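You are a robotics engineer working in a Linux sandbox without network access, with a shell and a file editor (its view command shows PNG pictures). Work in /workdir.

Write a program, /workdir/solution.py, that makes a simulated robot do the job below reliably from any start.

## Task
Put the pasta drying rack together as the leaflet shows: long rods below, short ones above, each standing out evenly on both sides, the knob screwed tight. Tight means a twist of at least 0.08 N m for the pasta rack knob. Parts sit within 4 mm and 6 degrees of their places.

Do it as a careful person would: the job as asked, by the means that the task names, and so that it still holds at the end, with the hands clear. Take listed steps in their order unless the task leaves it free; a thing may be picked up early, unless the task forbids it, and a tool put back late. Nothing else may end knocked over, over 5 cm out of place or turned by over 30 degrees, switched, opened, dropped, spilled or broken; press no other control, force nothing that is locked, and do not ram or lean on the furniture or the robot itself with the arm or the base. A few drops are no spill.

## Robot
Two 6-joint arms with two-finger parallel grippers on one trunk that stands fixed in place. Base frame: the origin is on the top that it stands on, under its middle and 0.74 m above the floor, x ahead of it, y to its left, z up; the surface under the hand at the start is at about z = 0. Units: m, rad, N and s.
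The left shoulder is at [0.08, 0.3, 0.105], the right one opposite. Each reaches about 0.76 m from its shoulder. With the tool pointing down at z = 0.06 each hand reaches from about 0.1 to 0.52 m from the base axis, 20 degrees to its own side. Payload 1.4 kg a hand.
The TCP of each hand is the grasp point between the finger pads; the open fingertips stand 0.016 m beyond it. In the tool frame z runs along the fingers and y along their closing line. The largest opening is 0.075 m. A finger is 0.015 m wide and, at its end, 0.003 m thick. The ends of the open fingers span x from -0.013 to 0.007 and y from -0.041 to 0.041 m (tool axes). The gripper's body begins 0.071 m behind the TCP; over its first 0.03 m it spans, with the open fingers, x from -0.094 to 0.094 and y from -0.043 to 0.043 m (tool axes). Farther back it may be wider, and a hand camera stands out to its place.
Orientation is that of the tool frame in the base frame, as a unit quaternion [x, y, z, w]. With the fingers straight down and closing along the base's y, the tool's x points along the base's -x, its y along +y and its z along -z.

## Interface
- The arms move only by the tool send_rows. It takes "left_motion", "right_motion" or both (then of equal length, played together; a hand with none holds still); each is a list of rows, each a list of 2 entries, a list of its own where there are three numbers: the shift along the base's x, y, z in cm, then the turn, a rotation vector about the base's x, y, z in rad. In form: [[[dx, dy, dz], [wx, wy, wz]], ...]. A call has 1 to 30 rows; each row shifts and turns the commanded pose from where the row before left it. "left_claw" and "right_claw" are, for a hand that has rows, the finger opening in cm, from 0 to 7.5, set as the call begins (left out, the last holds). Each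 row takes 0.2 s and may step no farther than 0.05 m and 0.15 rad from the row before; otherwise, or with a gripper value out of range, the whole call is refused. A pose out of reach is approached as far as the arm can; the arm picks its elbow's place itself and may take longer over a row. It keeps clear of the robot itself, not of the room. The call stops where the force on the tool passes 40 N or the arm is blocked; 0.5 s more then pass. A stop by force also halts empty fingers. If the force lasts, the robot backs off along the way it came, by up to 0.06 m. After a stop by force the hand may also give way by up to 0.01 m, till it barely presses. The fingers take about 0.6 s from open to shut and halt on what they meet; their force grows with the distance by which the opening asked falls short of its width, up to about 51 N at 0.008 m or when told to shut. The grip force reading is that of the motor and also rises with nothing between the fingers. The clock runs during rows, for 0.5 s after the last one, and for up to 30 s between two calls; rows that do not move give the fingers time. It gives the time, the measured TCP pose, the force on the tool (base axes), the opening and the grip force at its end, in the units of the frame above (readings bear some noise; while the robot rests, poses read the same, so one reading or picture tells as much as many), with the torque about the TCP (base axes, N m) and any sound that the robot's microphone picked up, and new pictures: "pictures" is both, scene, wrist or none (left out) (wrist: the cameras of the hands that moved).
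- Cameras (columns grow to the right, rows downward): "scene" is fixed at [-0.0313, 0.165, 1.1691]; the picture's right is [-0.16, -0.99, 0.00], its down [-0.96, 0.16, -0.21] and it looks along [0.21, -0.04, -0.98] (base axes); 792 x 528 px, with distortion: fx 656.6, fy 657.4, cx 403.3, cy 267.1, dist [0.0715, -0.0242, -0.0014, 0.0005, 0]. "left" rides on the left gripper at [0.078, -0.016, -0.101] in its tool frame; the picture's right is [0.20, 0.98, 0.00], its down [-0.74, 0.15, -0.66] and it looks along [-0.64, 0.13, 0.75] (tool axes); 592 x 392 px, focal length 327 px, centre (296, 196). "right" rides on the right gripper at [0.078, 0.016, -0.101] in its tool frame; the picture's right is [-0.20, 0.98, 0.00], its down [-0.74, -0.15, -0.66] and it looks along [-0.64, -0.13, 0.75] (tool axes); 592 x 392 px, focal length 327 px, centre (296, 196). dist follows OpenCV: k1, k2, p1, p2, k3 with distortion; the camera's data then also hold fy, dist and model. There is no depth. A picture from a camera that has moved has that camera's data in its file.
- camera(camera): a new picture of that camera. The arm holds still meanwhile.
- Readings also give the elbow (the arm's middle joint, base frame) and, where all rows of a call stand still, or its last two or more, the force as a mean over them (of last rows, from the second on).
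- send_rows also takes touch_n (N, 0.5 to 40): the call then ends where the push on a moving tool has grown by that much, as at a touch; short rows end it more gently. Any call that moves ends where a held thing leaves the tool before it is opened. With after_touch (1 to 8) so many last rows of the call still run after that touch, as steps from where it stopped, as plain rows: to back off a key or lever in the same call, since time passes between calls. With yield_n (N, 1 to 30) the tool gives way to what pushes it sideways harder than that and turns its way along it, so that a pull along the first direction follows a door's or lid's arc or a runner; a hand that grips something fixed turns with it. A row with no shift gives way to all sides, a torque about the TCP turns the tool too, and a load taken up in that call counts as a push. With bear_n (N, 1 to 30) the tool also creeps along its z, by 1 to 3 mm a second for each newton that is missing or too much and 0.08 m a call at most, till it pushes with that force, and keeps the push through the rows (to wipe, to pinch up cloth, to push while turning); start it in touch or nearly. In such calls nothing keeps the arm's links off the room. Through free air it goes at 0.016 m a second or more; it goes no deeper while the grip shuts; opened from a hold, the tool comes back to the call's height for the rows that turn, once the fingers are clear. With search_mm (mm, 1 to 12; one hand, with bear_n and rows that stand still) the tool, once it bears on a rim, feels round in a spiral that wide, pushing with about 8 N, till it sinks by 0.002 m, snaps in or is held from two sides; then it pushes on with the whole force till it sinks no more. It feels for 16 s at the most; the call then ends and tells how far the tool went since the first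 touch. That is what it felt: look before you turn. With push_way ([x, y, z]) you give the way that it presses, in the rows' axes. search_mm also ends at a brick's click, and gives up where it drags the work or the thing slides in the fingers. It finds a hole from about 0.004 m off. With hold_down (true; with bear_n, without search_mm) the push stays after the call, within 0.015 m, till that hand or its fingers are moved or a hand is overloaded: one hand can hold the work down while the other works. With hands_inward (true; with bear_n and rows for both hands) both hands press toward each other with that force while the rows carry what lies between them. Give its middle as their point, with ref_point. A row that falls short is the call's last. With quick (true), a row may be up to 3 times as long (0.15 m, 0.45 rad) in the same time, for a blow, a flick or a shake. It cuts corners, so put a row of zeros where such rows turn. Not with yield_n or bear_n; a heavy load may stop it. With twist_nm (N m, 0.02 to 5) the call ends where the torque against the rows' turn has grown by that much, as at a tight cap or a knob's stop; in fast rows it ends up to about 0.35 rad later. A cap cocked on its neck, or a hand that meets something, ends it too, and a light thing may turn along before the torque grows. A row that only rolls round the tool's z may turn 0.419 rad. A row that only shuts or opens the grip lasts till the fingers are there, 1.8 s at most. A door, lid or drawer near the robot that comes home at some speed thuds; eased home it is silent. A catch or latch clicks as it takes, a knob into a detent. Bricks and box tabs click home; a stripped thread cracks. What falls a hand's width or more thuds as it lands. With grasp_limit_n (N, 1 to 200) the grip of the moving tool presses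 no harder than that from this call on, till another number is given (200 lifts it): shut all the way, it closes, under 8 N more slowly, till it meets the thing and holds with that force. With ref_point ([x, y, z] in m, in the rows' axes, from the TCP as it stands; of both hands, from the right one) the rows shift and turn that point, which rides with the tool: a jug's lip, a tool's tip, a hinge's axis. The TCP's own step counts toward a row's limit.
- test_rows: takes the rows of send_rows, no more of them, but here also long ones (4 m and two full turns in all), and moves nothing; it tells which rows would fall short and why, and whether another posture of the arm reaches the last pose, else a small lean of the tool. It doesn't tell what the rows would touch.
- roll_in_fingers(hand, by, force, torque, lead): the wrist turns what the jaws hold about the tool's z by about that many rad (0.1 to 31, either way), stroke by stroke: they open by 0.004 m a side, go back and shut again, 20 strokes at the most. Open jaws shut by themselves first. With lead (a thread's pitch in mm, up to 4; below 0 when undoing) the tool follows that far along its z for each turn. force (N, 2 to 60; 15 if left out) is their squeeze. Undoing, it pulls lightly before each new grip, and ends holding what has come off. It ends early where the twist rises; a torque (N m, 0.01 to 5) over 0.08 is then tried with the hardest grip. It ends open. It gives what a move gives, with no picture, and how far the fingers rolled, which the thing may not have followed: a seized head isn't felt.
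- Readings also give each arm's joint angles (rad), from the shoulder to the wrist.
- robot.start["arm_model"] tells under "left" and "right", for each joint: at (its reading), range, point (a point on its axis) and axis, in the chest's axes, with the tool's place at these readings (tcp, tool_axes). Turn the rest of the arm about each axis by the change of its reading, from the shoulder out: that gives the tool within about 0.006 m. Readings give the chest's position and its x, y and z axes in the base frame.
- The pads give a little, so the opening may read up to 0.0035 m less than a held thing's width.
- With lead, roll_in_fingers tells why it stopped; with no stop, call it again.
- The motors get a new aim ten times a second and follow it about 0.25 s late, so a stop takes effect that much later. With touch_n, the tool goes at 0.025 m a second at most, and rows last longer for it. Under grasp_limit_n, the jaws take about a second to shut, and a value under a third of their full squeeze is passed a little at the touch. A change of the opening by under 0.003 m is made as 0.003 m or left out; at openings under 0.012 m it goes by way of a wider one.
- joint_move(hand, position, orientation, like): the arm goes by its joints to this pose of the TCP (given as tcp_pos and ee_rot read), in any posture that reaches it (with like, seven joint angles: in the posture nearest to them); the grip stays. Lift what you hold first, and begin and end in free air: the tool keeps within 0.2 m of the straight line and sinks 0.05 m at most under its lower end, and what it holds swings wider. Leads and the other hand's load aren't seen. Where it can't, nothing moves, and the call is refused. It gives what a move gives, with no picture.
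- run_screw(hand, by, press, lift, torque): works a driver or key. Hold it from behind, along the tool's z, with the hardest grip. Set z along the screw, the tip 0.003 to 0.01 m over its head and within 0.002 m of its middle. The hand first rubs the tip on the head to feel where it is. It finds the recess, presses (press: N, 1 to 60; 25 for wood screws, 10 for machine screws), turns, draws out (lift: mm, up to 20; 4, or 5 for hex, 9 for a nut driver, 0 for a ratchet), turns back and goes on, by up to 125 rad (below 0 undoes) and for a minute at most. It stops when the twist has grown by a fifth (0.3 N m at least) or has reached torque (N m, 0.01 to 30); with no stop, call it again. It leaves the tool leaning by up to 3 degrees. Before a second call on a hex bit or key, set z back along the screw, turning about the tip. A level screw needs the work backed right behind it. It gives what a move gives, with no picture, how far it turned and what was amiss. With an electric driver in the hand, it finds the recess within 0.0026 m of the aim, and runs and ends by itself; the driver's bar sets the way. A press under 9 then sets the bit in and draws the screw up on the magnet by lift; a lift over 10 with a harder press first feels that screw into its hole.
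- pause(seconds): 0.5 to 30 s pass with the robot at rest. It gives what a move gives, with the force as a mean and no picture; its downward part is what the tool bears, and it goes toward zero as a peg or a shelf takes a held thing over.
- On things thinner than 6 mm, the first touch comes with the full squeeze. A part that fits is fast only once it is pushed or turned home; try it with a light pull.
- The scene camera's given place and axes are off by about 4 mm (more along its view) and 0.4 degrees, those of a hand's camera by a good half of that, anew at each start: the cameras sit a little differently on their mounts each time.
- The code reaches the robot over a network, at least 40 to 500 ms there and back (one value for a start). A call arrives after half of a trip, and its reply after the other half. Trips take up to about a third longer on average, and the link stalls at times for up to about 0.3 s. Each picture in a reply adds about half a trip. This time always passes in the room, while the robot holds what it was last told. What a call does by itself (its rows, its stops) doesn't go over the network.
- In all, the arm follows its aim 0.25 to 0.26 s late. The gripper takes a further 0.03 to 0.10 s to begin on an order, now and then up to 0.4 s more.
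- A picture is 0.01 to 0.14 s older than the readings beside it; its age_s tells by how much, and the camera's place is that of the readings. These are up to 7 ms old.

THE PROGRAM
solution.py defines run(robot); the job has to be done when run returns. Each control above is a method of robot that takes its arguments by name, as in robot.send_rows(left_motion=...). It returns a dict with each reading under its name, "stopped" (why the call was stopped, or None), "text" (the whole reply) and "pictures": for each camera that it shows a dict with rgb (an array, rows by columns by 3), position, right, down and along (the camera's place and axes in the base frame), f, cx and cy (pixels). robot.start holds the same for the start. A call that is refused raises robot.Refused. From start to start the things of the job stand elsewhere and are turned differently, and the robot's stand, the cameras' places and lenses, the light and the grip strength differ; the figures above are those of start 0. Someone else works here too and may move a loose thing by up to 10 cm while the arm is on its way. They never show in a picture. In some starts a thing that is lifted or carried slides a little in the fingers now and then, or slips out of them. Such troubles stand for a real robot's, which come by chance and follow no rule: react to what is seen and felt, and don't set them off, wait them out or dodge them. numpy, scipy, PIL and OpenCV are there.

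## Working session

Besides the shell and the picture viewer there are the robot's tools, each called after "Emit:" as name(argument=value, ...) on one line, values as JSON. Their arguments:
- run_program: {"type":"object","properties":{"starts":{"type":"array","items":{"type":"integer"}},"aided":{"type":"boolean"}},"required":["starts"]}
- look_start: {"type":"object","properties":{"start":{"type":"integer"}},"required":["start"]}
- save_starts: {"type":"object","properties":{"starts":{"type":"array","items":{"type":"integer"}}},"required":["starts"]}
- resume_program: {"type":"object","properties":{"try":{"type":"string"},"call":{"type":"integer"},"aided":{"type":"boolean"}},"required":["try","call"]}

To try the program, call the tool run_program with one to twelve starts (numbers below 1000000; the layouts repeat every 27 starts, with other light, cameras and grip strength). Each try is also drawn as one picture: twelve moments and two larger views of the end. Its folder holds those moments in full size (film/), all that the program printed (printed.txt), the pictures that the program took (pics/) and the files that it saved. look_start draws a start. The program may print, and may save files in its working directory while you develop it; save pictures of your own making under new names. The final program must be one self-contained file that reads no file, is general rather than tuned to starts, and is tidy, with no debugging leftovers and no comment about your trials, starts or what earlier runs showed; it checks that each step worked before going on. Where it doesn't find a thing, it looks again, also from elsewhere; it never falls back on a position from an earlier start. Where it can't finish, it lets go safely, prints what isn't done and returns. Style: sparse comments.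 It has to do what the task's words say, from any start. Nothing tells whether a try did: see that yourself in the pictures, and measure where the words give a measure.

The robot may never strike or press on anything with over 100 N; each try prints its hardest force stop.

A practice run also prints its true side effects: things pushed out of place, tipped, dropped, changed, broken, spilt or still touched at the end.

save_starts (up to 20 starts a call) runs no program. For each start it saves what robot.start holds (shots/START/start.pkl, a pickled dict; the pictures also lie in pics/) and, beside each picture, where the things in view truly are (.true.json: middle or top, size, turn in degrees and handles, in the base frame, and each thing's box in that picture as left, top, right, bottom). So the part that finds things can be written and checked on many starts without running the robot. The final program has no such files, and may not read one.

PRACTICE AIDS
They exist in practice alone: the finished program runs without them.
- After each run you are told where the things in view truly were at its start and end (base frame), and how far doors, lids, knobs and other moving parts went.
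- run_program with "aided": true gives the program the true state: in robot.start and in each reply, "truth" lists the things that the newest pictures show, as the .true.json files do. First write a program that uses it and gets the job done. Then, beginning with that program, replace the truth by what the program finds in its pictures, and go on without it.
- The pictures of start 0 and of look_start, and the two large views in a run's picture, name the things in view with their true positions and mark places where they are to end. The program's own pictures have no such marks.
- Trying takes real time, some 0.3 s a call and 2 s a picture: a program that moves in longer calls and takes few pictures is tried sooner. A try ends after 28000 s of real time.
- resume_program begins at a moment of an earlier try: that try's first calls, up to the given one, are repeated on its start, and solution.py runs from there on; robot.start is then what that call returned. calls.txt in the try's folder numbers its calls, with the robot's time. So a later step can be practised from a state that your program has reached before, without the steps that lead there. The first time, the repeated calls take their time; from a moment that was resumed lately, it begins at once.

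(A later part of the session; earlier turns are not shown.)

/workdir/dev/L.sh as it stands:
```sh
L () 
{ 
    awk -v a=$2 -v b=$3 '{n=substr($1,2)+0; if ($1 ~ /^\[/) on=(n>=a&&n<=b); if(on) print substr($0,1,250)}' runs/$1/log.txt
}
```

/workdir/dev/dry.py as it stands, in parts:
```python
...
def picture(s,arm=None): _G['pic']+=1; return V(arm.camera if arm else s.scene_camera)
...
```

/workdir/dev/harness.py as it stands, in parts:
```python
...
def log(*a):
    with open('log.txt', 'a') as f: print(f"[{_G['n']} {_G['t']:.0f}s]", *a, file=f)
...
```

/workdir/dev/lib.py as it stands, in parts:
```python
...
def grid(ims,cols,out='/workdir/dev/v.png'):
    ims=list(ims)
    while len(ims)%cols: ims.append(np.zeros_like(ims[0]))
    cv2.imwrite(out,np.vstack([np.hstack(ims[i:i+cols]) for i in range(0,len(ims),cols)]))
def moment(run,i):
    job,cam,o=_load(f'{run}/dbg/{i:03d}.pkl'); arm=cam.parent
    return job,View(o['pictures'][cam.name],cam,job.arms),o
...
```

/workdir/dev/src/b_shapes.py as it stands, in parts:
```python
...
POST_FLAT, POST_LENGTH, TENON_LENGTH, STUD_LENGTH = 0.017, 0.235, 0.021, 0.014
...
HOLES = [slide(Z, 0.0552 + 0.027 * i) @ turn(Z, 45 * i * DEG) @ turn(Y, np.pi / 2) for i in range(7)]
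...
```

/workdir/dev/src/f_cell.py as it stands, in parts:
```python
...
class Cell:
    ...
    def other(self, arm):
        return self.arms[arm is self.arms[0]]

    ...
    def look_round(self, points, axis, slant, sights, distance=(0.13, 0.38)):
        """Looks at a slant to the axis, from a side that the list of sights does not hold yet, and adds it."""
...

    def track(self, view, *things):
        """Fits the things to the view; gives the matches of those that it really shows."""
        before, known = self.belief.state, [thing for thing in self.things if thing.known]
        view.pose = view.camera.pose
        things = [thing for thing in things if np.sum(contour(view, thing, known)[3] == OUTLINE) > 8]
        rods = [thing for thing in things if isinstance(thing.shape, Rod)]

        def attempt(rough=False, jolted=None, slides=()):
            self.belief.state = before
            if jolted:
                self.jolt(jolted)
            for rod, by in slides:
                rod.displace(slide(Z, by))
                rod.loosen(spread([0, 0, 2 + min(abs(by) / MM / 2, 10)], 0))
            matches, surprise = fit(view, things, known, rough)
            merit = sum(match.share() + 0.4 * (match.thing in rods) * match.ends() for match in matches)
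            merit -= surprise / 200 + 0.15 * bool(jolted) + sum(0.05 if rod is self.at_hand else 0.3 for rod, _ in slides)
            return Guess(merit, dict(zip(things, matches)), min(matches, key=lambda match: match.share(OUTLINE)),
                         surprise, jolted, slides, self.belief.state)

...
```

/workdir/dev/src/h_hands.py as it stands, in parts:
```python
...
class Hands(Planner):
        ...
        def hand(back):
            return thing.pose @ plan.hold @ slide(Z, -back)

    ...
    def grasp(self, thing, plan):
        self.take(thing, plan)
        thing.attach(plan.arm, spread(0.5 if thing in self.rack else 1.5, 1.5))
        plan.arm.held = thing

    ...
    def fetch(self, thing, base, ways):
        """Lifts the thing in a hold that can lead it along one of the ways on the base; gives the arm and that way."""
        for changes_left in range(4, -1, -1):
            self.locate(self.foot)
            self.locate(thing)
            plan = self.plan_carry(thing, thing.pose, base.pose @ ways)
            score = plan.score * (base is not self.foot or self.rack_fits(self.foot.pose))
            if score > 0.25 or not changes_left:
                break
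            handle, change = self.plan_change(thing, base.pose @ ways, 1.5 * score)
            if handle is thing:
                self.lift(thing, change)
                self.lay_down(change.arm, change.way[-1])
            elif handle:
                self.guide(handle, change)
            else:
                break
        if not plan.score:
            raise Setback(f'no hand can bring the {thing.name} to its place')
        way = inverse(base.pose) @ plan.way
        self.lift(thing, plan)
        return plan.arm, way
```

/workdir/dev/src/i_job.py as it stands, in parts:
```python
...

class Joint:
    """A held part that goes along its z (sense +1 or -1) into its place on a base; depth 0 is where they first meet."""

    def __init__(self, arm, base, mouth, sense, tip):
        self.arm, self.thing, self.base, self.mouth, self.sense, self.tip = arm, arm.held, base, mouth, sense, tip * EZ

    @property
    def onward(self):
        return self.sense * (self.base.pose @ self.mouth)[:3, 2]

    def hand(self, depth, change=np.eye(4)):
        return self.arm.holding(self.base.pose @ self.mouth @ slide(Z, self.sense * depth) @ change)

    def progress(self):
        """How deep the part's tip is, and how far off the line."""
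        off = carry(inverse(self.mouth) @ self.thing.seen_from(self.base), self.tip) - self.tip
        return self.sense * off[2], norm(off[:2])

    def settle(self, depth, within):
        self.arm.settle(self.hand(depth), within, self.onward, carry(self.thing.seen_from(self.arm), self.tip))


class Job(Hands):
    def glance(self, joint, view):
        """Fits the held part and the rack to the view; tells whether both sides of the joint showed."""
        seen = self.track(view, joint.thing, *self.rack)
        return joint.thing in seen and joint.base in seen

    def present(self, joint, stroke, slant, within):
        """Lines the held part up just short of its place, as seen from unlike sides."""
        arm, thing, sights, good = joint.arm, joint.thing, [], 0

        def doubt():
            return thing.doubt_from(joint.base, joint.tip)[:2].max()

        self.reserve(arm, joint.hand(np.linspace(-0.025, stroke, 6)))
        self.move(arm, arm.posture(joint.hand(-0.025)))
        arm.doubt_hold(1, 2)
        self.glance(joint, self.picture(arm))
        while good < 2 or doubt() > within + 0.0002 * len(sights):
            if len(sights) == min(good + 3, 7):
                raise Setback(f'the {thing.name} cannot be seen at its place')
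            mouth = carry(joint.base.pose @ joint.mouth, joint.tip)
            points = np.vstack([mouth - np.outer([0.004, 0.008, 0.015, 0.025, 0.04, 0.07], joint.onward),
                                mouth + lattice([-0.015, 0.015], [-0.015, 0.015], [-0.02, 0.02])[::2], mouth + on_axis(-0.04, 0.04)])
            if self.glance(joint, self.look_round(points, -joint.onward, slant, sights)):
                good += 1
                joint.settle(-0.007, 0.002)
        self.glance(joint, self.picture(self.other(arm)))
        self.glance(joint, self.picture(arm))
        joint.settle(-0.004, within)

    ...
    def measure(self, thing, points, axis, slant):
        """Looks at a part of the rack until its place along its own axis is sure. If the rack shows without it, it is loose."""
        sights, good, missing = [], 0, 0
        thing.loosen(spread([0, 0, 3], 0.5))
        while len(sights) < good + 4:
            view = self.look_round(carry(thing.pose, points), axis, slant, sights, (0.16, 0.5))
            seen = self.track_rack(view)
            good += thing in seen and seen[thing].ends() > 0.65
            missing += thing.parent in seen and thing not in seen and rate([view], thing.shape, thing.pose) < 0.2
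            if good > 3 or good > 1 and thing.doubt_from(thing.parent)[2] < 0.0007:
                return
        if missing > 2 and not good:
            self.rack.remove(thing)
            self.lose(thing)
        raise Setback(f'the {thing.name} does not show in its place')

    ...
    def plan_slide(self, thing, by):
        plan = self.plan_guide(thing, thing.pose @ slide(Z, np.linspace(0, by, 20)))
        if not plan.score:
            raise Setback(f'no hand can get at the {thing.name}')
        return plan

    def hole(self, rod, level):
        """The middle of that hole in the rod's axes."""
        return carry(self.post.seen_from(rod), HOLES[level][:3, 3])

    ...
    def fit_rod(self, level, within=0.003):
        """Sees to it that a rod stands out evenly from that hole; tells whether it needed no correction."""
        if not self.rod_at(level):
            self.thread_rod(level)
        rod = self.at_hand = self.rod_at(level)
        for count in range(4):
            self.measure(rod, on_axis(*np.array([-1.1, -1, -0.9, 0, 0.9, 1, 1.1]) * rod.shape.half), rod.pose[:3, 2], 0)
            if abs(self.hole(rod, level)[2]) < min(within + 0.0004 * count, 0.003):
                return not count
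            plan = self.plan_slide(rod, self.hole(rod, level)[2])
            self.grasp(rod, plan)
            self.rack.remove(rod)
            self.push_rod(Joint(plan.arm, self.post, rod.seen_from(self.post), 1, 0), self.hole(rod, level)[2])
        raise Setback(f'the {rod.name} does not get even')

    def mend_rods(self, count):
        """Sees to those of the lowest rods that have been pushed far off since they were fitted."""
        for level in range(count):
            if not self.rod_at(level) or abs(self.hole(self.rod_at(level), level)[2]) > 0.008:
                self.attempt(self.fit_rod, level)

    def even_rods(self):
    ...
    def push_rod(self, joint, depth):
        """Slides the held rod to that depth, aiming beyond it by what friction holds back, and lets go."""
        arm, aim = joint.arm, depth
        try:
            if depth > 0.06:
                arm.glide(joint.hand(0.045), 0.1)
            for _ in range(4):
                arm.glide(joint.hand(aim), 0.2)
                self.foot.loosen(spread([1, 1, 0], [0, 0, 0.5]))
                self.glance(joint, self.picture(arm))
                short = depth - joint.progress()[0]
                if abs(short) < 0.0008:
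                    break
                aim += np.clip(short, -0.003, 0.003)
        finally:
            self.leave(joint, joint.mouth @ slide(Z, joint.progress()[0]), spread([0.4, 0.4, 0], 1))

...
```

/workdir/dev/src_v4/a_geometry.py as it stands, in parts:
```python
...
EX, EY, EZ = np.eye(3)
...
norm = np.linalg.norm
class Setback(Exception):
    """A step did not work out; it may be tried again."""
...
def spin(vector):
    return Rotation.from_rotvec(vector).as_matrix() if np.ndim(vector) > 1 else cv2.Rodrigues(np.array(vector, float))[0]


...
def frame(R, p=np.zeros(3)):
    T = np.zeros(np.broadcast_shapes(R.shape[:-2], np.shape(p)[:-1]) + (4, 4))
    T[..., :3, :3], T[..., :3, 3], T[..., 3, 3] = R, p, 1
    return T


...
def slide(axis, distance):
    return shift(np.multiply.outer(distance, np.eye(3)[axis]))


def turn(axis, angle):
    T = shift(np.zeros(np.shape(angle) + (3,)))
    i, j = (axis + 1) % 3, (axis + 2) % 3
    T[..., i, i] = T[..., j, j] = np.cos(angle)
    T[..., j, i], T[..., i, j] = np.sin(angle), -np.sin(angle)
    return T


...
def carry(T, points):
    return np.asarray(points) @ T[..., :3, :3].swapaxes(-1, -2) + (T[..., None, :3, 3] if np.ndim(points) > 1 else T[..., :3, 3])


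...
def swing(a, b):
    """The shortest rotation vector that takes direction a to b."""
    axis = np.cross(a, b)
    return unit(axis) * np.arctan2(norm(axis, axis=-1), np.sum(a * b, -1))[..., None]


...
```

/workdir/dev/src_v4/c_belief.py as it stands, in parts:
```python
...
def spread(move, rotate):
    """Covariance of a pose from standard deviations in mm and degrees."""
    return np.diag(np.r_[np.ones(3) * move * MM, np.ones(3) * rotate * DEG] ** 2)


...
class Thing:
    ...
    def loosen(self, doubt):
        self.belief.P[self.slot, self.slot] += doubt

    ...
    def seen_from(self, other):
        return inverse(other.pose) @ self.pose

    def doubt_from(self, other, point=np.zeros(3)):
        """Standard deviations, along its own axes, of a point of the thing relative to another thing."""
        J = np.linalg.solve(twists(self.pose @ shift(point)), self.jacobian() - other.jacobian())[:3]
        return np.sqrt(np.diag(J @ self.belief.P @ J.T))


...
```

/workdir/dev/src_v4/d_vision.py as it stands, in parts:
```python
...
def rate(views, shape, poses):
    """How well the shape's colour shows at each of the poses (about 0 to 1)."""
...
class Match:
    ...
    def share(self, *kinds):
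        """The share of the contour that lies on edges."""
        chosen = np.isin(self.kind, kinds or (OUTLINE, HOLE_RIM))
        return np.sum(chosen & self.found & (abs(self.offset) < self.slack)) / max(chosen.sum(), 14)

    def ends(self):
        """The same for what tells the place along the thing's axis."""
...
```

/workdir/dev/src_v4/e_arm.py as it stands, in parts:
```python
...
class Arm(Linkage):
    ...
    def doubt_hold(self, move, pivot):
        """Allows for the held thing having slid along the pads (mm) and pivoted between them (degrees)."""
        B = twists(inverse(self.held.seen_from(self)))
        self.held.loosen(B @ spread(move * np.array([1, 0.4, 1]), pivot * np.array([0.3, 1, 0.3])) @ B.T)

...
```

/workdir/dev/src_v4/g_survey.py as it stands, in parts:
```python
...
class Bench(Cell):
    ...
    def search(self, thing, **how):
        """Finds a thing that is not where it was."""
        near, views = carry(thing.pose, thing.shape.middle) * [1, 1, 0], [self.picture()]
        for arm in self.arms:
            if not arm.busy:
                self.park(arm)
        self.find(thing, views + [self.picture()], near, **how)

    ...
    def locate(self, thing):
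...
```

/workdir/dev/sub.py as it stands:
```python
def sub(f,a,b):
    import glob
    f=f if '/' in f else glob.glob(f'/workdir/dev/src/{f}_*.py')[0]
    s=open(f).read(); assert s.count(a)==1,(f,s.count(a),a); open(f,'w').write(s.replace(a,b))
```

```bash
cd /workdir && . dev/L.sh; L 032_start61 283 296 | cut -c1-200; L 030_start28 151 156 | cut -c1-200; L 032_start60 434 436 | cut -c1-200; cat > dev/t63.py <<'E'
exec(open('/workdir/dev/lib.py').read())
import glob
ims=[]
for r,p in (('032_start61',98),('032_start64',71),('030_start28',53),('032_start54',37)):
    f=sorted(glob.glob(f'runs/{r}/dbg/{p:03d}_3.jpg'))[0]; ims.append(cv2.resize(cv2.imread(f),(740,490),interpolation=cv2.INTER_AREA))
grid(ims,2)
E
python dev/t63.py
```

```text
[284 773s]    fit 95.1 left surprise 2 long rod n42 0.90/0.08 d0.6
[284 773s]    fit 95.2 left surprise 2 long rod n42 0.90/0.08 d0.6
[284 773s]    fit 95.3 left surprise 2 long rod n42 0.90/0.08 d0.6
[284 773s] glance done False progress [-26.3   4.3] doubt [5.49 1.4  2.58]
[286 780s]    fit 96.1 right surprise 34 long rod n39 0.54/0.16 d3.6 | foot n56 0.96/0.00 d2.9 | post n215 1.00/0.93 d2.7 | long rod n101 0.96/1.00 d2.3 | long rod n68 0.93/1.00 d2.2 | long rod n133 0
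[286 780s]    fit 96.2 right surprise 34 long rod n39 0.54/0.16 d3.6 | foot n56 0.96/0.00 d2.9 | post n215 1.00/0.93 d2.7 | long rod n101 0.96/1.00 d2.3 | long rod n68 0.93/1.00 d2.2 | long rod n133 0
[286 780s]    fit 96.3 right surprise 18 long rod n41 0.95/0.95 d5.9 | foot n57 0.96/0.00 d2.8 | post n215 1.00/0.93 d2.6 | long rod n107 0.93/0.93 d2.3 | long rod n68 0.93/1.00 d2.2 | long rod n133 0
[286 780s] glance done True progress [-28.2  14.5] doubt [0.36 8.3  1.1 ]
[287 783s] settle done progress [-6.4  1.9] doubt [0.62 8.31 1.26]
[289 789s]    fit 97.1 right surprise 6 long rod n81 0.94/0.50 d1.2 | foot n52 1.00/0.00 d0.8 | post n196 0.97/0.92 d0.7 | long rod n78 1.00/1.00 d0.8 | long rod n41 1.00/0.00 d0.6 | long rod n46 1.00
[289 789s]    fit 97.2 right surprise 6 long rod n81 0.94/0.50 d1.2 | foot n52 1.00/0.00 d0.8 | post n196 0.97/0.92 d0.7 | long rod n78 1.00/1.00 d0.8 | long rod n41 1.00/0.00 d0.6 | long rod n46 1.00
[289 789s]    fit 97.3 right surprise 6 long rod n116 0.84/0.50 d2.4 | foot n43 1.00/0.00 d0.8 | post n187 0.97/0.92 d0.8 | long rod n68 1.00/1.00 d0.8 | long rod n38 1.00/0.00 d0.7 | long rod n46 1.0
[289 789s] glance done True progress [-6.1  1. ] doubt [0.53 0.24 0.64]
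[290 792s] settle done progress [-7.1  1.3] doubt [0.55 0.93 0.65]
[291 792s]    fit 98.1 right surprise 3 long rod n82 0.96/0.33 d0.3 | foot n52 1.00/0.00 d0.2 | post n197 0.97/0.97 d0.2 | long rod n78 0.99/1.00 d0.3 | long rod n41 0.98/0.00 d0.2 | long rod n46 1.00
[291 792s]    fit 98.2 right surprise 3 long rod n82 0.96/0.33 d0.3 | foot n52 1.00/0.00 d0.2 | post n197 0.97/0.97 d0.2 | long rod n78 0.99/1.00 d0.3 | long rod n41 0.98/0.00 d0.2 | long rod n46 1.00
[291 792s]    fit 98.3 right surprise 4 long rod n115 0.90/0.81 d4.6 | foot n43 1.00/0.00 d0.3 | post n187 0.96/0.97 d0.2 | long rod n68 0.99/1.00 d0.3 | long rod n39 0.97/0.00 d0.2 | long rod n46 1.0
[291 792s] glance done True progress [72.6  1.6] doubt [0.78 0.32 0.5 ]
[292 792s]    fit 99.1 left surprise 1 long rod n38 0.82/0.17 d0.3
[292 792s]    fit 99.2 left surprise 1 long rod n38 0.82/0.17 d0.3
[292 792s]    fit 99.3 left surprise 1 long rod n38 0.87/0.25 d0.3
[292 792s] glance done False progress [72.5  1. ] doubt [0.78 0.49 0.46]
[296 804s] settle done progress [-4.   0.7] doubt [0.83 1.21 0.73]
[151 444s]    fit 52.1 right surprise 15 long rod n89 0.90/0.83 d1.1 | foot n103 0.92/0.00 d1.2 | post n56 1.00/0.50 d1.2
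[151 444s]    fit 52.2 right surprise 15 long rod n89 0.90/0.83 d1.1 | foot n103 0.92/0.00 d1.2 | post n56 1.00/0.50 d1.2
[151 444s] glance done True progress [-7.5  3.8] doubt [0.35 0.22 0.62]
[152 447s] settle done progress [-6.9  1. ] doubt [0.39 0.7  0.64]
[153 447s]    fit 53.1 right surprise 5 long rod n91 0.84/0.58 d0.3 | foot n103 0.93/0.00 d0.2 | post n52 1.00/0.43 d0.2
[153 447s]    fit 53.2 right surprise 5 long rod n91 0.84/0.58 d0.3 | foot n103 0.93/0.00 d0.2 | post n52 1.00/0.43 d0.2
[153 447s]    fit 53.3 right surprise 7 long rod n93 0.85/0.75 d6.1 | foot n103 0.93/0.00 d0.2 | post n50 1.00/0.43 d0.2
[153 447s] glance done True progress [5.2 0.2] doubt [0.36 0.21 2.68]
[154 447s]    fit 54.1 left surprise 3 long rod n48 0.90/0.33 d4.3
[154 447s]    fit 54.2 left surprise 3 long rod n48 0.90/0.33 d4.3
[154 447s]    fit 54.3 left surprise 2 long rod n49 0.94/0.42 d7.2
[154 447s] glance done False progress [1.4 0.5] doubt [0.36 0.39 1.23]
[155 451s] settle done progress [-3.8  0.7] doubt [0.39 0.62 1.25]
[156 454s] has_entered progress [12.7  1.6] doubt [0.39 0.84 1.24]
[434 1095s]    fit 148.1 right surprise 1 short rod n45 0.76/0.06 d2.0
[434 1095s]    fit 148.2 right surprise 1 short rod n45 0.76/0.06 d2.0
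[434 1095s]    fit 148.3 right surprise 1 short rod n45 0.76/0.06 d2.1
[434 1095s] glance done False progress [-47.1  28.2] doubt [5.85 1.41 2.52]
[436 1102s]    fit 149.1 left surprise 22 short rod n31 0.77/0.90 d4.3 | post n110 0.88/0.00 d1.1 | long rod n29 1.00/0.33 d0.9 | long rod n54 0.94/0.00 d0.9 | long rod n41 0.95/0.00 d0.6 | short rod 
[436 1102s]    fit 149.2 left surprise 22 short rod n31 0.77/0.90 d4.3 | post n110 0.88/0.00 d1.1 | long rod n29 1.00/0.33 d0.9 | long rod n54 0.94/0.00 d0.9 | long rod n41 0.95/0.00 d0.6 | short rod 
[436 1102s] glance done True progress [-51.6  28.7] doubt [0.6  0.94 0.32]
[436 1102s] SETBACK the right arm cannot go that way @ present/settle/settle/glide/follow 
      TRUTH foot(200,57,15 y-107 t0) post(200,57,144 y73 t0) lrod(200,57,166 y-152 t54) lrod(199,57,139 y163 t54) lrod(201,56,112 y118 t54) srod(375,29,248 y162 t35) srod(200,57,193 y-107 t36) srod(19
[436 1102s] recover 
```

View /workdir/dev/v.png

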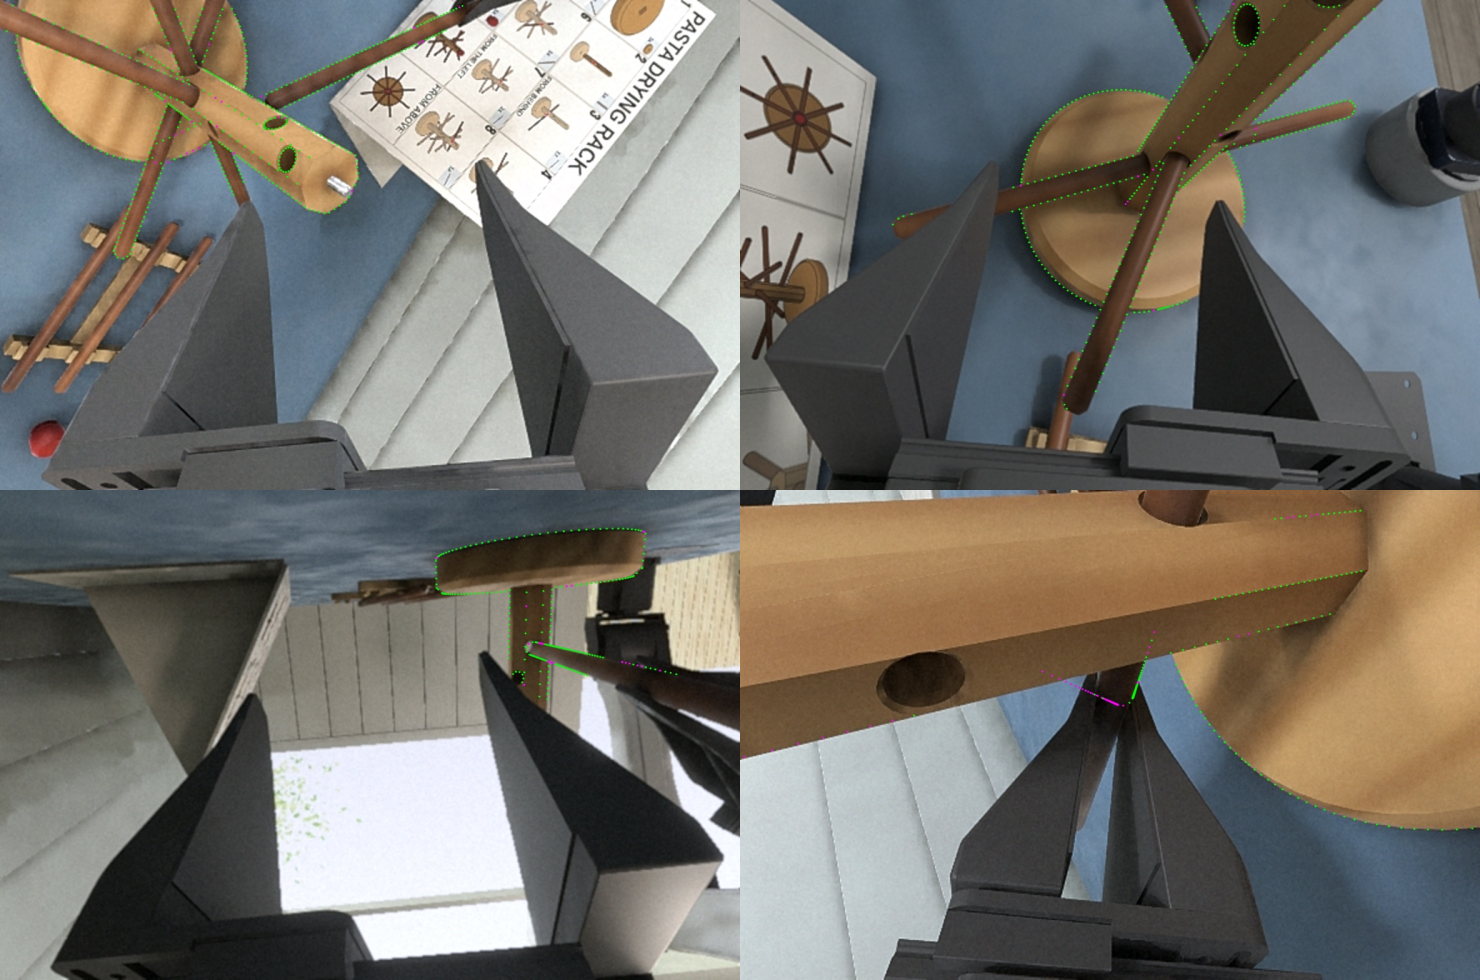

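```bash
cd /workdir && cat > dev/t64.py <<'E'
import re,glob,collections
C=collections.Counter()
for f in sorted(glob.glob('runs/02[7-9]_*/log.txt')+glob.glob('runs/03*/log.txt')):
    what=None
    for l in open(f):
        m=re.match(r'\[(\d+) \d+s\] (\w+) (.*)',l)
        if not m: continue
        if m[2]=='present': what=m[3]
        p=re.search(r'done (\w+) progress \[\s*(\S+)\s+(\S+?)\s*\]',l)
        if m[2]=='glance' and what in('post','knob') and 0<float(p[2])<30:
            C[what,p[1]]+=1
            if p[1]=='False' or float(p[3])>2.5: print(f[5:-8],l.strip())
        if m[2]=='leave': what=None
print(C)
E
python dev/t64.py
```

```text
027_start3 [510 1440s] glance done True progress [0.5 2.9] doubt [3.39 0.67 0.66]
027_start3 [511 1440s] glance done False progress [0.6 3. ] doubt [3.39 0.68 0.67]
029_start15 [394 1061s] glance done False progress [8.6 0.7] doubt [1.12 1.2  1.11]
029_start5 [84 257s] glance done True progress [6.4 3.5] doubt [0.85 0.28 0.25]
Counter({('post', 'True'): 49, ('knob', 'True'): 38, ('knob', 'False'): 2})
```

```bash
cd /workdir && cat > dev/t65.py <<'E'
import re,glob,collections
C=collections.Counter()
for f in sorted(glob.glob('runs/03*/log.txt')):
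    what=None;fits={}
    for l in open(f):
        m=re.match(r'\[(\d+) \d+s\]\s+(\w+) (.*)',l)
        if not m: continue
        if m[2]=='measure' and not m[3].startswith('done'): what=m[3];fits={}
        elif m[2]=='fit' and what: fits[m[3].split('.')[0]]=l
        elif m[2]=='measure':
            par='foot' if what=='post' else 'post'
            for k,l in fits.items():
                s=re.search(par+r' n(\d+) ([\d.]+)',l); ok=bool(s and float(s[2])>0.5)
                C[what,ok]+=1
                if not ok: print(f[5:-8],what,l[:170].strip())
            what=None
        elif m[2]=='SETBACK': what=None
print(C)
E
python dev/t65.py
```

```text
030_start28 long rod [810 2321s]    fit 264.8 left surprise 47 foot n33 0.45/0.00 d43.9 | post n0 0.00/0.00 d43.9 | long rod n23 0.13/0.00 d44.8 | long rod n7 0.07/0.00 d44.3 | long rod n28 0
030_start30 short rod [418 1073s]    fit 155.6 left surprise 98 foot n37 0.24/0.00 d72.8 | post n61 0.09/0.00 d72.8 | long rod n89 0.28/0.03 d72.9 | long rod n79 0.16/0.04 d73.0 | long rod n79
030_start48 long rod [748 2231s]    fit 249.5 right surprise 89 post n116 0.32/0.00 d21.2 | long rod n45 0.13/0.17 d21.4 | long rod n138 0.78/0.69 d21.8 | short rod n99 0.60/0.62 d20.3 | shor
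030_start49 long rod [242 633s]    fit 83.5 right surprise 34 foot n37 1.00/0.00 d1.9 | post n164 0.25/0.05 d2.2 | long rod n32 0.69/0.42 d3.0 | long rod n38 0.53/0.42 d3.5 | long rod n137 0.
030_start49 short rod [386 992s]    fit 138.13 right surprise 4 short rod n133 0.74/0.24 d2.1
030_start49 short rod [389 1003s]    fit 139.33 right surprise 17 long rod n132 0.83/0.66 d1.8 | short rod n34 0.62/0.68 d4.2 | short rod n129 0.81/0.84 d2.3
030_start49 short rod [391 1015s]    fit 140.37 right surprise 3 long rod n111 0.84/0.83 d1.1 | short rod n131 0.83/0.92 d0.2
030_start49 short rod [393 1032s]    fit 141.27 left surprise 2 long rod n30 0.73/0.00 d0.4 | short rod n97 0.86/1.00 d1.1
030_start52 long rod [575 1582s]    fit 187.8 right surprise 75 foot n73 0.23/0.00 d16.5 | post n178 0.07/0.00 d16.3 | long rod n133 0.89/0.77 d16.1 | long rod n90 0.83/0.92 d16.4 | long rod
030_start52 long rod [577 1592s]    fit 188.5 left surprise 65 foot n107 0.27/0.00 d10.8 | post n99 0.07/0.00 d10.9 | long rod n105 0.10/0.00 d11.8 | long rod n70 0.29/0.00 d11.0 | long rod n
032_start60 short rod [701 1874s]    fit 223.5 right surprise 48 post n106 0.17/0.00 d22.7 | long rod n19 0.37/0.00 d22.8 | long rod n12 0.21/0.08 d22.7 | long rod n112 0.38/0.17 d22.3 | short
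032_start61 long rod [344 964s]    fit 118.66 left surprise 3 long rod n130 0.80/0.53 d5.3
032_start61 long rod [346 982s]    fit 119.32 right surprise 5 long rod n79 0.42/0.56 d4.8 | long rod n129 0.87/1.00 d0.4
032_start61 long rod [348 992s]    fit 120.31 left surprise 3 long rod n140 0.85/0.92 d2.3
032_start61 long rod [350 1002s]    fit 121.19 left surprise 2 long rod n30 0.53/0.56 d1.1 | long rod n139 0.81/0.77 d1.2
032_start61 long rod [364 1045s]    fit 125.39 left surprise 1 long rod n103 0.79/0.72 d0.8
032_start61 long rod [366 1056s]    fit 126.64 right surprise 0 long rod n123 0.25/0.00 d4.1
032_start61 long rod [368 1071s]    fit 127.40 left surprise 5 long rod n119 0.81/0.85 d2.8
032_start61 long rod [370 1082s]    fit 128.33 left surprise 1 long rod n98 0.81/0.76 d1.9
032_start61 long rod [446 1307s]    fit 154.40 left surprise 3 long rod n124 0.81/0.97 d10.0
032_start61 long rod [448 1321s]    fit 155.59 right surprise 0 long rod n111 0.24/0.00 d2.8
032_start61 long rod [450 1337s]    fit 156.38 left surprise 2 long rod n127 0.74/0.86 d2.1
032_start61 long rod [452 1349s]    fit 157.46 left surprise 1 long rod n95 0.64/0.64 d2.6
032_start61 long rod [850 2773s]    fit 277.6 right surprise 78 foot n61 0.15/0.00 d10.7 | post n79 0.27/0.00 d10.7 | long rod n25 0.60/0.00 d10.8 | long rod n99 0.44/0.17 d10.5 | short rod n
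032_start64 long rod [323 916s]    fit 110.5 left surprise 27 foot n26 0.19/0.00 d36.6 | post n127 0.10/0.16 d36.6 | long rod n38 0.00/0.00 d36.7 | long rod n15 0.27/0.33 d36.6 | long rod n57
032_start65 long rod [581 1603s]    fit 186.5 right surprise 26 foot n44 0.20/0.00 d16.3 | post n77 0.22/0.00 d16.2 | long rod n61 0.18/0.16 d15.9 | long rod n94 0.30/0.45 d15.9 | long rod n1
032_start65 short rod [661 1864s]    fit 218.5 left surprise 32 post n80 0.09/0.00 d3.4 | long rod n44 0.07/0.00 d4.1 | long rod n27 0.04/0.08 d3.7 | short rod n98 0.97/0.83 d3.4 | short rod n
032_start70 long rod [278 749s]    fit 93.5 right surprise 13 post n201 0.49/0.00 d11.3 | long rod n44 0.64/0.92 d11.4 | long rod n37 0.35/0.08 d11.4 | long rod n130 0.85/0.95 d11.2 | long ro
032_start70 long rod [587 1638s]    fit 182.5 left surprise 52 foot n76 0.22/0.00 d8.9 | post n173 0.44/0.00 d9.1 | long rod n140 0.84/0.45 d8.5 | long rod n134 0.88/0.50 d9.2 | long rod n25
032_start70 long rod [648 1832s]    fit 208.5 right surprise 66 foot n96 0.27/0.00 d12.0 | post n145 0.33/0.00 d12.3 | long rod n131 0.77/0.53 d12.2 | long rod n127 0.64/0.63 d12.9 | long rod
Counter({('long rod', True): 634, ('short rod', True): 475, ('post', True): 48, ('knob', True): 46, ('long rod', False): 23, ('short rod', False): 7})
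```

```bash
cd /workdir && rm -rf dev/src_v5 && cp -r dev/src dev/src_v5 && python - <<'E'
exec(open('dev/sub.py').read())
sub('f','''    def track(self, view, *things):
''','''    def track(self, view, *things, possible=lambda: True):
''')
sub('f','''            merit = sum(match.share() + 0.4 * (match.thing in rods) * match.ends() for match in matches)
''','''            merit = 9 * possible() + sum(match.share() + 0.4 * (match.thing in rods) * match.ends() for match in matches)
''')
sub('i','''    def glance(self, joint, view):
        """Fits the held part and the rack to the view; tells whether both sides of the joint showed."""
        seen = self.track(view, joint.thing, *self.rack)
''','''    def glance(self, joint, view, limits=OUTSIDE):
        """Fits the held part and the rack to the view; tells whether both sides of the joint showed."""
        seen = self.track(view, joint.thing, *self.rack, possible=lambda: np.less(joint.progress(), limits).all())
''')
sub('i','''class Joint:
''','''OUTSIDE, IN_LINE, ANYWHERE = (0.003, 1), (1, 0.025), (1, 1)  # limits to a joint's progress


class Joint:
''')
sub('i','''                    self.glance(joint, self.picture(self.other(arm)))
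                    depth, off''','''                    self.glance(joint, self.picture(self.other(arm)), ANYWHERE)
                    depth, off''')
sub('i','''                self.glance(joint, self.picture(arm))
                short''','''                self.glance(joint, self.picture(arm), IN_LINE)
                short''')
sub('i','''        thing.loosen(spread([0, 0, 3], 0.5))
        while''','''        self.locate(self.foot)
        thing.loosen(spread([0, 0, 3], 0.5))
        while''')
sub('i','''            good += thing in seen and seen[thing].ends() > 0.65
            missing += thing.parent in seen and thing not in seen and rate([view], thing.shape, thing.pose) < 0.2
''','''            if thing.parent in seen:
                good += thing in seen and seen[thing].ends() > 0.65
                missing += thing not in seen and rate([view], thing.shape, thing.pose) < 0.2
''')
sub('i','''            if abs(self.hole(rod, level)[2]) < min(within + 0.0004 * count, 0.003):
                return not count
            plan = self.plan_slide(rod, self.hole(rod, level)[2])
            self.grasp(rod, plan)
            self.rack.remove(rod)
            self.push_rod(Joint(plan.arm, self.post, rod.seen_from(self.post), 1, 0), self.hole(rod, level)[2])
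        raise Setback(f'the {rod.name} does not get even')
''','''            if abs(self.hole(rod, level)[2]) < min(within + 0.0004 * count, 0.003):
                return not count
            self.correct_rod(rod, level)
        raise Setback(f'the {rod.name} does not get even')

    def correct_rod(self, rod, level, most=0.03):
        """Slides the rod toward its place, held straight in the hole so that it does not bind."""
        plan = self.plan_slide(rod, self.hole(rod, level)[2].clip(-most, most))
        self.grasp(rod, plan)
        self.rack.remove(rod)
        T, by, axis = rod.seen_from(self.post), self.hole(rod, level)[2], HOLES[level][:3, 2]
        place = frame(spin(swing(T[:3, 2], axis * (axis @ T[:3, 2]))) @ T[:3, :3], HOLES[level][:3, 3])
        self.push_rod(Joint(plan.arm, self.post, place @ slide(Z, -by), np.sign(by), 0), min(abs(by), most))
''')
E
python - <<'E'
import re,glob
for f in sorted(glob.glob('/workdir/runs/03*/log.txt')):
    L=[l for l in open(f) if re.match(r'\[\d+ \d+s\] (push_rod|measure done)',l)]
    for a,b,c in zip(L,L[1:],L[2:]):
        if 'push_rod' in b and abs(float(b.split()[-1]))<100 and 'measure' in c:
            g=lambda l:[float(x) for x in re.search(r'done \[(.*?)\]',l)[1].split()][:2]
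            print(f[14:-8],b.strip(),'->',round(sum(x*x for x in g(c))**.5,1))
E
```

```text
030_start28 [195 551s] push_rod right 6.5 -> 1.6
030_start28 [315 868s] push_rod left 6.2 -> 0.4
030_start28 [817 2340s] push_rod left 2.3 -> 0.4
030_start28 [850 2432s] push_rod right 4.2 -> 0.5
030_start28 [875 2496s] push_rod right 3.7 -> 33.4
030_start28 [898 2557s] push_rod right -33.3 -> 0.4
030_start28 [923 2627s] push_rod right -4.5 -> 1.4
030_start35 [339 852s] push_rod right 3.3 -> 0.6
030_start35 [671 1781s] push_rod right 3.4 -> 0.8
030_start35 [704 1871s] push_rod right 2.8 -> 0.8
030_start35 [727 1928s] push_rod right -3.1 -> 0.6
030_start39 [647 1718s] push_rod left -2.2 -> 1.3
030_start39 [685 1841s] push_rod right 3.3 -> 1.8
030_start41 [742 2157s] push_rod left -2.0 -> 0.4
030_start41 [775 2247s] push_rod right 2.0 -> 0.6
030_start41 [804 2329s] push_rod right 3.8 -> 0.4
030_start47 [221 600s] push_rod right -3.3 -> 0.5
030_start47 [280 737s] push_rod right -3.6 -> 1.0
030_start47 [686 1850s] push_rod right -2.3 -> 1.5
030_start48 [700 2097s] push_rod left -2.0 -> 0.9
030_start48 [731 2186s] push_rod right 4.2 -> 1.8
030_start49 [137 378s] push_rod right 3.4 -> 1.2
030_start49 [400 1063s] push_rod right -33.8 -> 1.6
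030_start49 [689 1870s] push_rod right -2.1 -> 0.7
030_start49 [716 1947s] push_rod right -2.4 -> 0.3
030_start50 [352 909s] push_rod left -3.3 -> 0.9
030_start50 [735 2032s] push_rod left 2.6 -> 0.3
030_start50 [763 2102s] push_rod left 3.3 -> 0.6
030_start50 [795 2191s] push_rod right -2.0 -> 0.2
030_start51 [625 1919s] push_rod left 2.5 -> 0.4
030_start52 [608 1705s] push_rod right -2.2 -> 0.8
032_start53 [557 1482s] push_rod left 3.1 -> 0.1
032_start53 [583 1558s] push_rod right -2.5 -> 0.5
032_start54 [159 398s] push_rod left -2.6 -> 0.4
032_start54 [584 1532s] push_rod left 3.2 -> 0.4
032_start54 [608 1590s] push_rod left -3.9 -> 0.5
032_start57 [195 523s] push_rod right 2.9 -> 2.1
032_start57 [595 1600s] push_rod right 2.5 -> 0.3
032_start59 [711 1981s] push_rod left 2.2 -> 0.3
032_start59 [734 2039s] push_rod left -6.0 -> 0.6
032_start60 [387 981s] push_rod right -3.1 -> 1.9
032_start60 [682 1814s] push_rod right -2.7 -> 1.1
032_start60 [718 1920s] push_rod right -3.5 -> 0.4
032_start61 [319 862s] push_rod left 80.6 -> 9.6
032_start61 [358 1029s] push_rod left -10.9 -> 0.6
032_start61 [433 1269s] push_rod left 82.2 -> 0.9
032_start61 [559 1825s] push_rod left 71.2 -> 1.3
032_start61 [831 2721s] push_rod right 2.1 -> 1.7
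032_start61 [870 2837s] push_rod left -1.1 -> 2.3
032_start63 [601 1721s] push_rod left -2.6 -> 0.6
032_start63 [621 1779s] push_rod left 3.0 -> 0.5
032_start64 [235 678s] push_rod right 46.2 -> 9.0
032_start64 [256 732s] push_rod right 9.1 -> 0.5
032_start64 [678 2093s] push_rod right -4.6 -> 3.0
032_start64 [702 2155s] push_rod right 3.1 -> 1.2
032_start64 [732 2252s] push_rod right -3.6 -> 0.5
032_start64 [758 2335s] push_rod left 2.7 -> 0.8
032_start64 [786 2424s] push_rod right -4.5 -> 0.2
032_start65 [595 1650s] push_rod left -2.0 -> 0.0
032_start65 [614 1702s] push_rod right -2.4 -> 0.4
032_start70 [619 1743s] push_rod right 2.2 -> 0.3
032_start72 [612 1840s] push_rod left -1.5 -> 0.9
032_start76 [481 1442s] push_rod right 3.1 -> 1.4
032_start76 [680 2084s] push_rod right 4.6 -> 0.9
032_start76 [707 2174s] push_rod right -3.3 -> 0.7
```

```bash
cd /workdir && . dev/L.sh; L 030_start28 875 886 | cut -c1-170; cat dev/t39.py
```

```text
[875 2496s] push_rod right 3.7
[877 2499s]    fit 288.1 right surprise 13 long rod n33 0.94/0.75 d0.3 | foot n104 0.96/0.00 d0.6 | post n47 1.00/0.00 d0.7 | long rod n79 1.00/1.00 d0.4 | short rod n20 
[877 2499s]    fit 288.2 right surprise 14 long rod n33 0.94/0.67 d0.5 | foot n104 0.96/0.00 d0.6 | post n47 1.00/0.00 d0.7 | long rod n79 1.00/1.00 d0.4 | short rod n20 
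[877 2499s]    fit 288.3 right surprise 13 long rod n33 0.94/0.75 d0.4 | foot n105 0.96/0.00 d0.6 | post n47 1.00/0.00 d0.7 | long rod n79 1.00/1.00 d0.4 | short rod n20 
[877 2499s]    fit 288.4 right surprise 15 long rod n51 0.80/0.79 d7.8 | foot n104 0.96/0.00 d0.6 | post n24 1.00/0.00 d0.7 | long rod n79 1.00/1.00 d0.4 | short rod n20 
[877 2499s]    fit 288.5 right surprise 16 long rod n33 0.94/0.67 d0.5 | foot n105 0.96/0.00 d0.6 | post n47 1.00/0.00 d0.7 | long rod n79 1.00/1.00 d0.4 | short rod n19 
[877 2499s] glance done True progress [1.4 0.9] doubt [0.64 0.39 0.81]
[879 2503s]    fit 289.1 right surprise 6 long rod n33 0.94/0.58 d0.0 | foot n95 0.87/0.00 d1.1 | post n46 0.97/0.00 d1.0 | long rod n80 0.97/1.00 d1.0 | short rod n19 0.
[879 2503s]    fit 289.2 right surprise 6 long rod n33 0.94/0.58 d0.0 | foot n95 0.87/0.00 d1.1 | post n46 0.97/0.00 d1.0 | long rod n80 0.97/1.00 d1.0 | short rod n19 0.
[879 2503s]    fit 289.3 right surprise 6 long rod n33 0.94/0.58 d0.0 | foot n95 0.86/0.00 d1.1 | post n46 0.97/0.00 d1.0 | long rod n80 0.97/1.00 d1.0 | short rod n19 0.
[879 2503s]    fit 289.4 right surprise 7 long rod n50 0.74/0.58 d2.1 | foot n95 0.86/0.00 d1.1 | post n20 1.00/0.00 d1.0 | long rod n80 0.97/1.00 d1.0 | short rod n19 0.
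[879 2503s] glance done True progress [4.5 0.5] doubt [0.64 0.34 0.8 ]
[881 2507s]    fit 290.1 right surprise 6 long rod n34 0.91/0.58 d0.1 | foot n95 0.95/0.00 d0.5 | post n46 1.00/0.00 d0.5 | long rod n80 0.99/1.00 d0.5 | short rod n22 0.
[881 2507s]    fit 290.2 right surprise 6 long rod n34 0.91/0.58 d0.1 | foot n95 0.95/0.00 d0.5 | post n46 1.00/0.00 d0.5 | long rod n80 0.99/1.00 d0.5 | short rod n22 0.
[881 2507s]    fit 290.3 right surprise 6 long rod n34 0.91/0.58 d0.1 | foot n95 0.95/0.00 d0.5 | post n46 1.00/0.00 d0.5 | long rod n80 0.99/1.00 d0.5 | short rod n22 0.
[881 2507s]    fit 290.4 right surprise 7 long rod n50 0.86/0.89 d3.9 | foot n95 0.95/0.00 d0.5 | post n16 1.00/0.00 d0.5 | long rod n80 0.99/1.00 d0.5 | short rod n22 0.
[881 2507s] glance done True progress [-25.   1.] doubt [0.51 0.26 0.84]
[883 2512s]    fit 291.1 right surprise 7 long rod n47 0.74/0.44 d0.3 | foot n81 0.94/0.00 d0.6 | post n21 0.88/0.00 d0.6 | long rod n96 0.97/1.00 d0.6 | short rod n32 0.
[883 2512s]    fit 291.2 right surprise 7 long rod n47 0.74/0.44 d0.3 | foot n81 0.94/0.00 d0.6 | post n21 0.88/0.00 d0.6 | long rod n96 0.97/1.00 d0.6 | short rod n32 0.
[883 2512s]    fit 291.3 right surprise 7 long rod n47 0.74/0.44 d0.3 | foot n81 0.93/0.00 d0.6 | post n21 0.88/0.00 d0.6 | long rod n96 0.97/1.00 d0.6 | short rod n32 0.
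[883 2512s]    fit 291.4 right surprise 8 long rod n51 0.80/0.67 d4.5 | foot n81 0.94/0.00 d0.6 | post n12 0.71/0.00 d0.6 | long rod n96 0.97/1.00 d0.6 | short rod n32 0.
[883 2512s] glance done True progress [7.9 1.1] doubt [0.49 0.23 0.78]
[883 2512s] leave progress [7.9 1.1] doubt [0.49 0.23 0.78]
[883 2512s] release right
[885 2518s] measure long rod
exec(open('/workdir/dev/lib.py').read())
ims=[]
for a in sys.argv[2:]:
    r,i=a.split(':'); b,v,o=moment(f'runs/{sys.argv[1]}_start{r}',int(i)); b.post.shape=Post()
    held=[x.held for x in b.arms if x.held]; P={t:t.pose for t in held+b.rack}
    t0=time.time(); seen=b.track(v,*held,*b.rack)
    print(a,round(time.time()-t0,1),[(t.name,round(m.share(),2),round(m.ends(),2),round(gap(P[t],t.pose)[0]*1e3,1)) for t,m in seen.items()])
    ims.append(overlay(v,list(seen.values()),1))
grid(ims,2)
```

```bash
cd /workdir && python - <<'E'
exec(open('dev/sub.py').read())
sub('i','''OUTSIDE, IN_LINE, ANYWHERE = (0.003, 1), (1, 0.025), (1, 1)  # limits to a joint's progress


''','')
sub('i','''    def glance(self, joint, view, limits=OUTSIDE):''','''    def glance(self, joint, view, **how):''')
sub('i','''possible=lambda: np.less(joint.progress(), limits).all())''','''**how)''')
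sub('i''',''', ANYWHERE)''',''')''') if 0 else sub('i',', ANYWHERE)',')')
sub('i','''    def settle(self, depth, within):
        self.arm.settle(self.hand(depth), within, self.onward, carry(self.thing.seen_from(self.arm), self.tip))
''','''    def tip_in_hand(self):
        return carry(self.thing.seen_from(self.arm), self.tip)

    def settle(self, depth, within):
        self.arm.settle(self.hand(depth), within, self.onward, self.tip_in_hand())
''')
sub('i','''            return thing.doubt_from(joint.base, joint.tip)[:2].max()
''','''            return thing.doubt_from(joint.base, joint.tip)[:2].max()

        def glance(view):
            return self.glance(joint, view, possible=lambda: joint.progress()[0] < 0.003)
''')
sub('i','''        arm.doubt_hold(1, 2)
        self.glance(joint, self.picture(arm))''','''        arm.doubt_hold(1, 2)
        glance(self.picture(arm))''')
sub('i','if self.glance(joint, self.look_round(','if glance(self.look_round(')
sub('i','''        self.glance(joint, self.picture(self.other(arm)))
        self.glance(joint, self.picture(arm))
        joint''','''        glance(self.picture(self.other(arm)))
        glance(self.picture(arm))
        joint''')
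sub('i','''        arm, aim = joint.arm, depth
''','''        arm, aim, tip = joint.arm, depth, joint.tip_in_hand()
''')
sub('i','self.picture(arm), IN_LINE)','self.picture(arm), possible=lambda: norm(joint.tip_in_hand() - tip) < 0.012)')
E
cat dev/src/*.py > /tmp/s.py && python -m pyflakes /tmp/s.py; cat dev/dry.py; (TRIES=4 timeout 500 python dev/dry.py 3 10 2>&1 | tail -5)
```

```text
exec(open('/workdir/dev/lib.py').read())
Arm.FRICTION=Arm.LOAD_FRICTION=Arm.DROOP=np.zeros(6); Arm.STIFFNESS=np.ones(6)*1e9
EV=[]
def send(s,aims,opening=None):
    s.take_reading(joints_for(s.side,aims[-1])); s.aim=aims[-1]; _G['t']+=0.2*len(aims)+0.8
    if opening is not None:
        s.opening=opening
        if opening==0:
            t=min([t for t in s.cell.things if isinstance(t.shape,Shape)],key=lambda t:t.shape.distance(carry(inverse(t.pose)@s.pose,0.006*EZ))); s.opening=t.shape.width
Arm.send=send; Arm.learn=lambda *a:None
class V:
    def __init__(s,c): s.camera=c; s.pose=c.pose
def picture(s,arm=None): _G['pic']+=1; return V(arm.camera if arm else s.scene_camera)
Cell.picture=picture
Cell.track=lambda s,v,*t:{x:1 for x in t}
class M: ends=lambda s:1
_leave=Job.leave
def leave(s,j,p,d): _leave(s,j,p@slide(Z,0.005*(isinstance(j.thing.shape,Rod) and s.dice.random()<0.3)),d)
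Job.leave=leave
Bench.track_rack=lambda s,v:{x:M() for x in s.rack}
def study(s,t): t.loosen(spread(5,3)); t.ground(); return True
Bench.study=study
Thing.doubt_from=lambda *a:np.zeros(3)
def tighten(s,plan):
    EV.append(f'orbit{gap(plan.way[0],plan.way[-1])[1]/DEG:.0f}{plan.arm.name[0]}'); s.park(s.other(plan.arm)); s.take(s.knob,plan); s.release(plan.arm)
Job.tighten=tighten
_lift,_guide,_lay=Hands.lift,Hands.guide,Hands.lay_down
def lift(s,t,p): EV.append(f'{t.name[0]}{p.arm.name[0].upper()}{p.score*100:.0f}'); _lift(s,t,p)
def guide(s,t,p,press=0): g=gap(p.way[0],p.way[-1]); EV.append(f'<{t.name[0]} {g[0]*100:.0f}cm {g[1]/DEG:.0f}>'); _guide(s,t,p,press)
def lay(s,a,T): EV.append('LAY'); _lay(s,a,T)
Hands.lift,Hands.guide,Hands.lay_down=lift,guide,lay
for n in map(int,sys.argv[1:]):
    b=layout(n); EV.clear(); t0=time.time(); _G['t']=_G['pic']=0
    b.post.displace(turn(Z,int(os.environ.get('ROLL',0))*np.pi/4))
    def att(f,*a):
        for k in range(int(os.environ.get("TRIES",1))):
            try:
                if k: b.recover()
                return f(*a)
            except Setback as e:
                if not k: _save(f'/tmp/fail{n}.pkl',b)
                EV.append(f'!!{e} @{[f.name for f in _tb.extract_tb(e.__traceback__)[-3:]]}!!')
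        raise Setback
    try:
        att(b.fit_post)
        for i in range(7): att(b.fit_rod,i)
        att(b.fit_knob); att(b.even_rods); b.stand_clear()
    except Setback: EV.append('FAILED')
    print(n,' '.join(EV),f"| sim {_G['t']:.0f} pics {_G['pic']} cpu {time.time()-t0:.0f}",flush=True)
    return self.glance(joint, view, possible=lambda: joint.progress()[0] < 0.003)
           ~~~~~~~~~~~^^^^^^^^^^^^^^^^^^^^^^^^^^^^^^^^^^^^^^^^^^^^^^^^^^^^^^^^^^^
  File "/workdir/dev/src/i_job.py", line 31, in glance
    seen = self.track(view, joint.thing, *self.rack, **how)
TypeError: <lambda>() got an unexpected keyword argument 'possible'
python3.13: No module named pyflakes
```

```bash
cd /workdir && sed -i 's/Cell.track=lambda s,v,\*t:/Cell.track=lambda s,v,*t,**k:/' dev/dry.py && cat > dev/t66.py <<'E'
exec(open('/workdir/dev/lib.py').read())
for r,i,push in (('032_start61',98,0),('032_start64',71,0),('030_start28',53,0),('032_start54',37,1),('030_start28',290,1),('032_start64',80,1),('032_start60',148,0),('029_start4',185,0)):
    b,v,o=moment(f'runs/{r}',i); arm=next(a for a in b.arms if a.held); rod=arm.held
    T=rod.seen_from(b.post); H=min(HOLES,key=lambda H:abs(H[2,3]-carry(T,rod.shape.half*EZ)[2])+0.1*(1-abs(H[:3,2]@T[:3,2]))); H=H if H[:3,2]@T[:3,2]>0 else H@turn(X,np.pi)
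    j=Joint(arm,b.post,H@slide(Z,-rod.shape.half-POST_FLAT),1,rod.shape.half); p0=j.progress(); tip=j.tip_in_hand()
    ok=Job.glance(b,j,v,possible=(lambda:norm(j.tip_in_hand()-tip)<0.012) if push else (lambda:j.progress()[0]<0.003))
    print(r,i,ok,np.array(p0)*1e3,np.array(j.progress())*1e3)
E
python dev/t66.py & (TRIES=4 timeout 500 python dev/dry.py 3 10 2>&1 | tail -5); wait
```

```text
032_start61 98 True [-7.1291  1.281 ] [-7.1008  1.3854]
032_start64 71 True [-6.3018  1.0994] [-5.5083  5.9625]
030_start28 53 True [-6.9496  0.9968] [-6.7688  0.3061]
032_start54 37 True [168.0878   1.6365] [168.2743   0.5951]
030_start28 290 True [168.1754   0.263 ] [167.975    0.7252]
032_start64 80 True [157.1467   8.822 ] [126.7788   3.12  ]
032_start60 148 False [-46.7398  24.451 ] [-47.1461  28.1979]
029_start4 185 False [-53.5144  42.4878] [-52.2866  43.9552]
3 pR67 kL33 LAY lL77 lL36 <p 0cm 25> lL63 lL53 sR73 <p 0cm 25> sL66 sL72 kL13 orbit76l | sim 883 pics 136 cpu 93
10 pR86 lL67 <p 0cm 75> lL70 <p 0cm 25> lL71 <p 0cm 50> lL62 sR79 sR29 <p 4cm 25> sL44 !!the short rod does not get even @['att', 'fit_rod']!! !!the short rod does not get even @['att', 'fit_rod']!! !!the short rod does not get even @['att', 'fit_rod']!! !!the short rod does not get even @['att', 'fit_rod']!! FAILED | sim 1527 pics 243 cpu 91
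```

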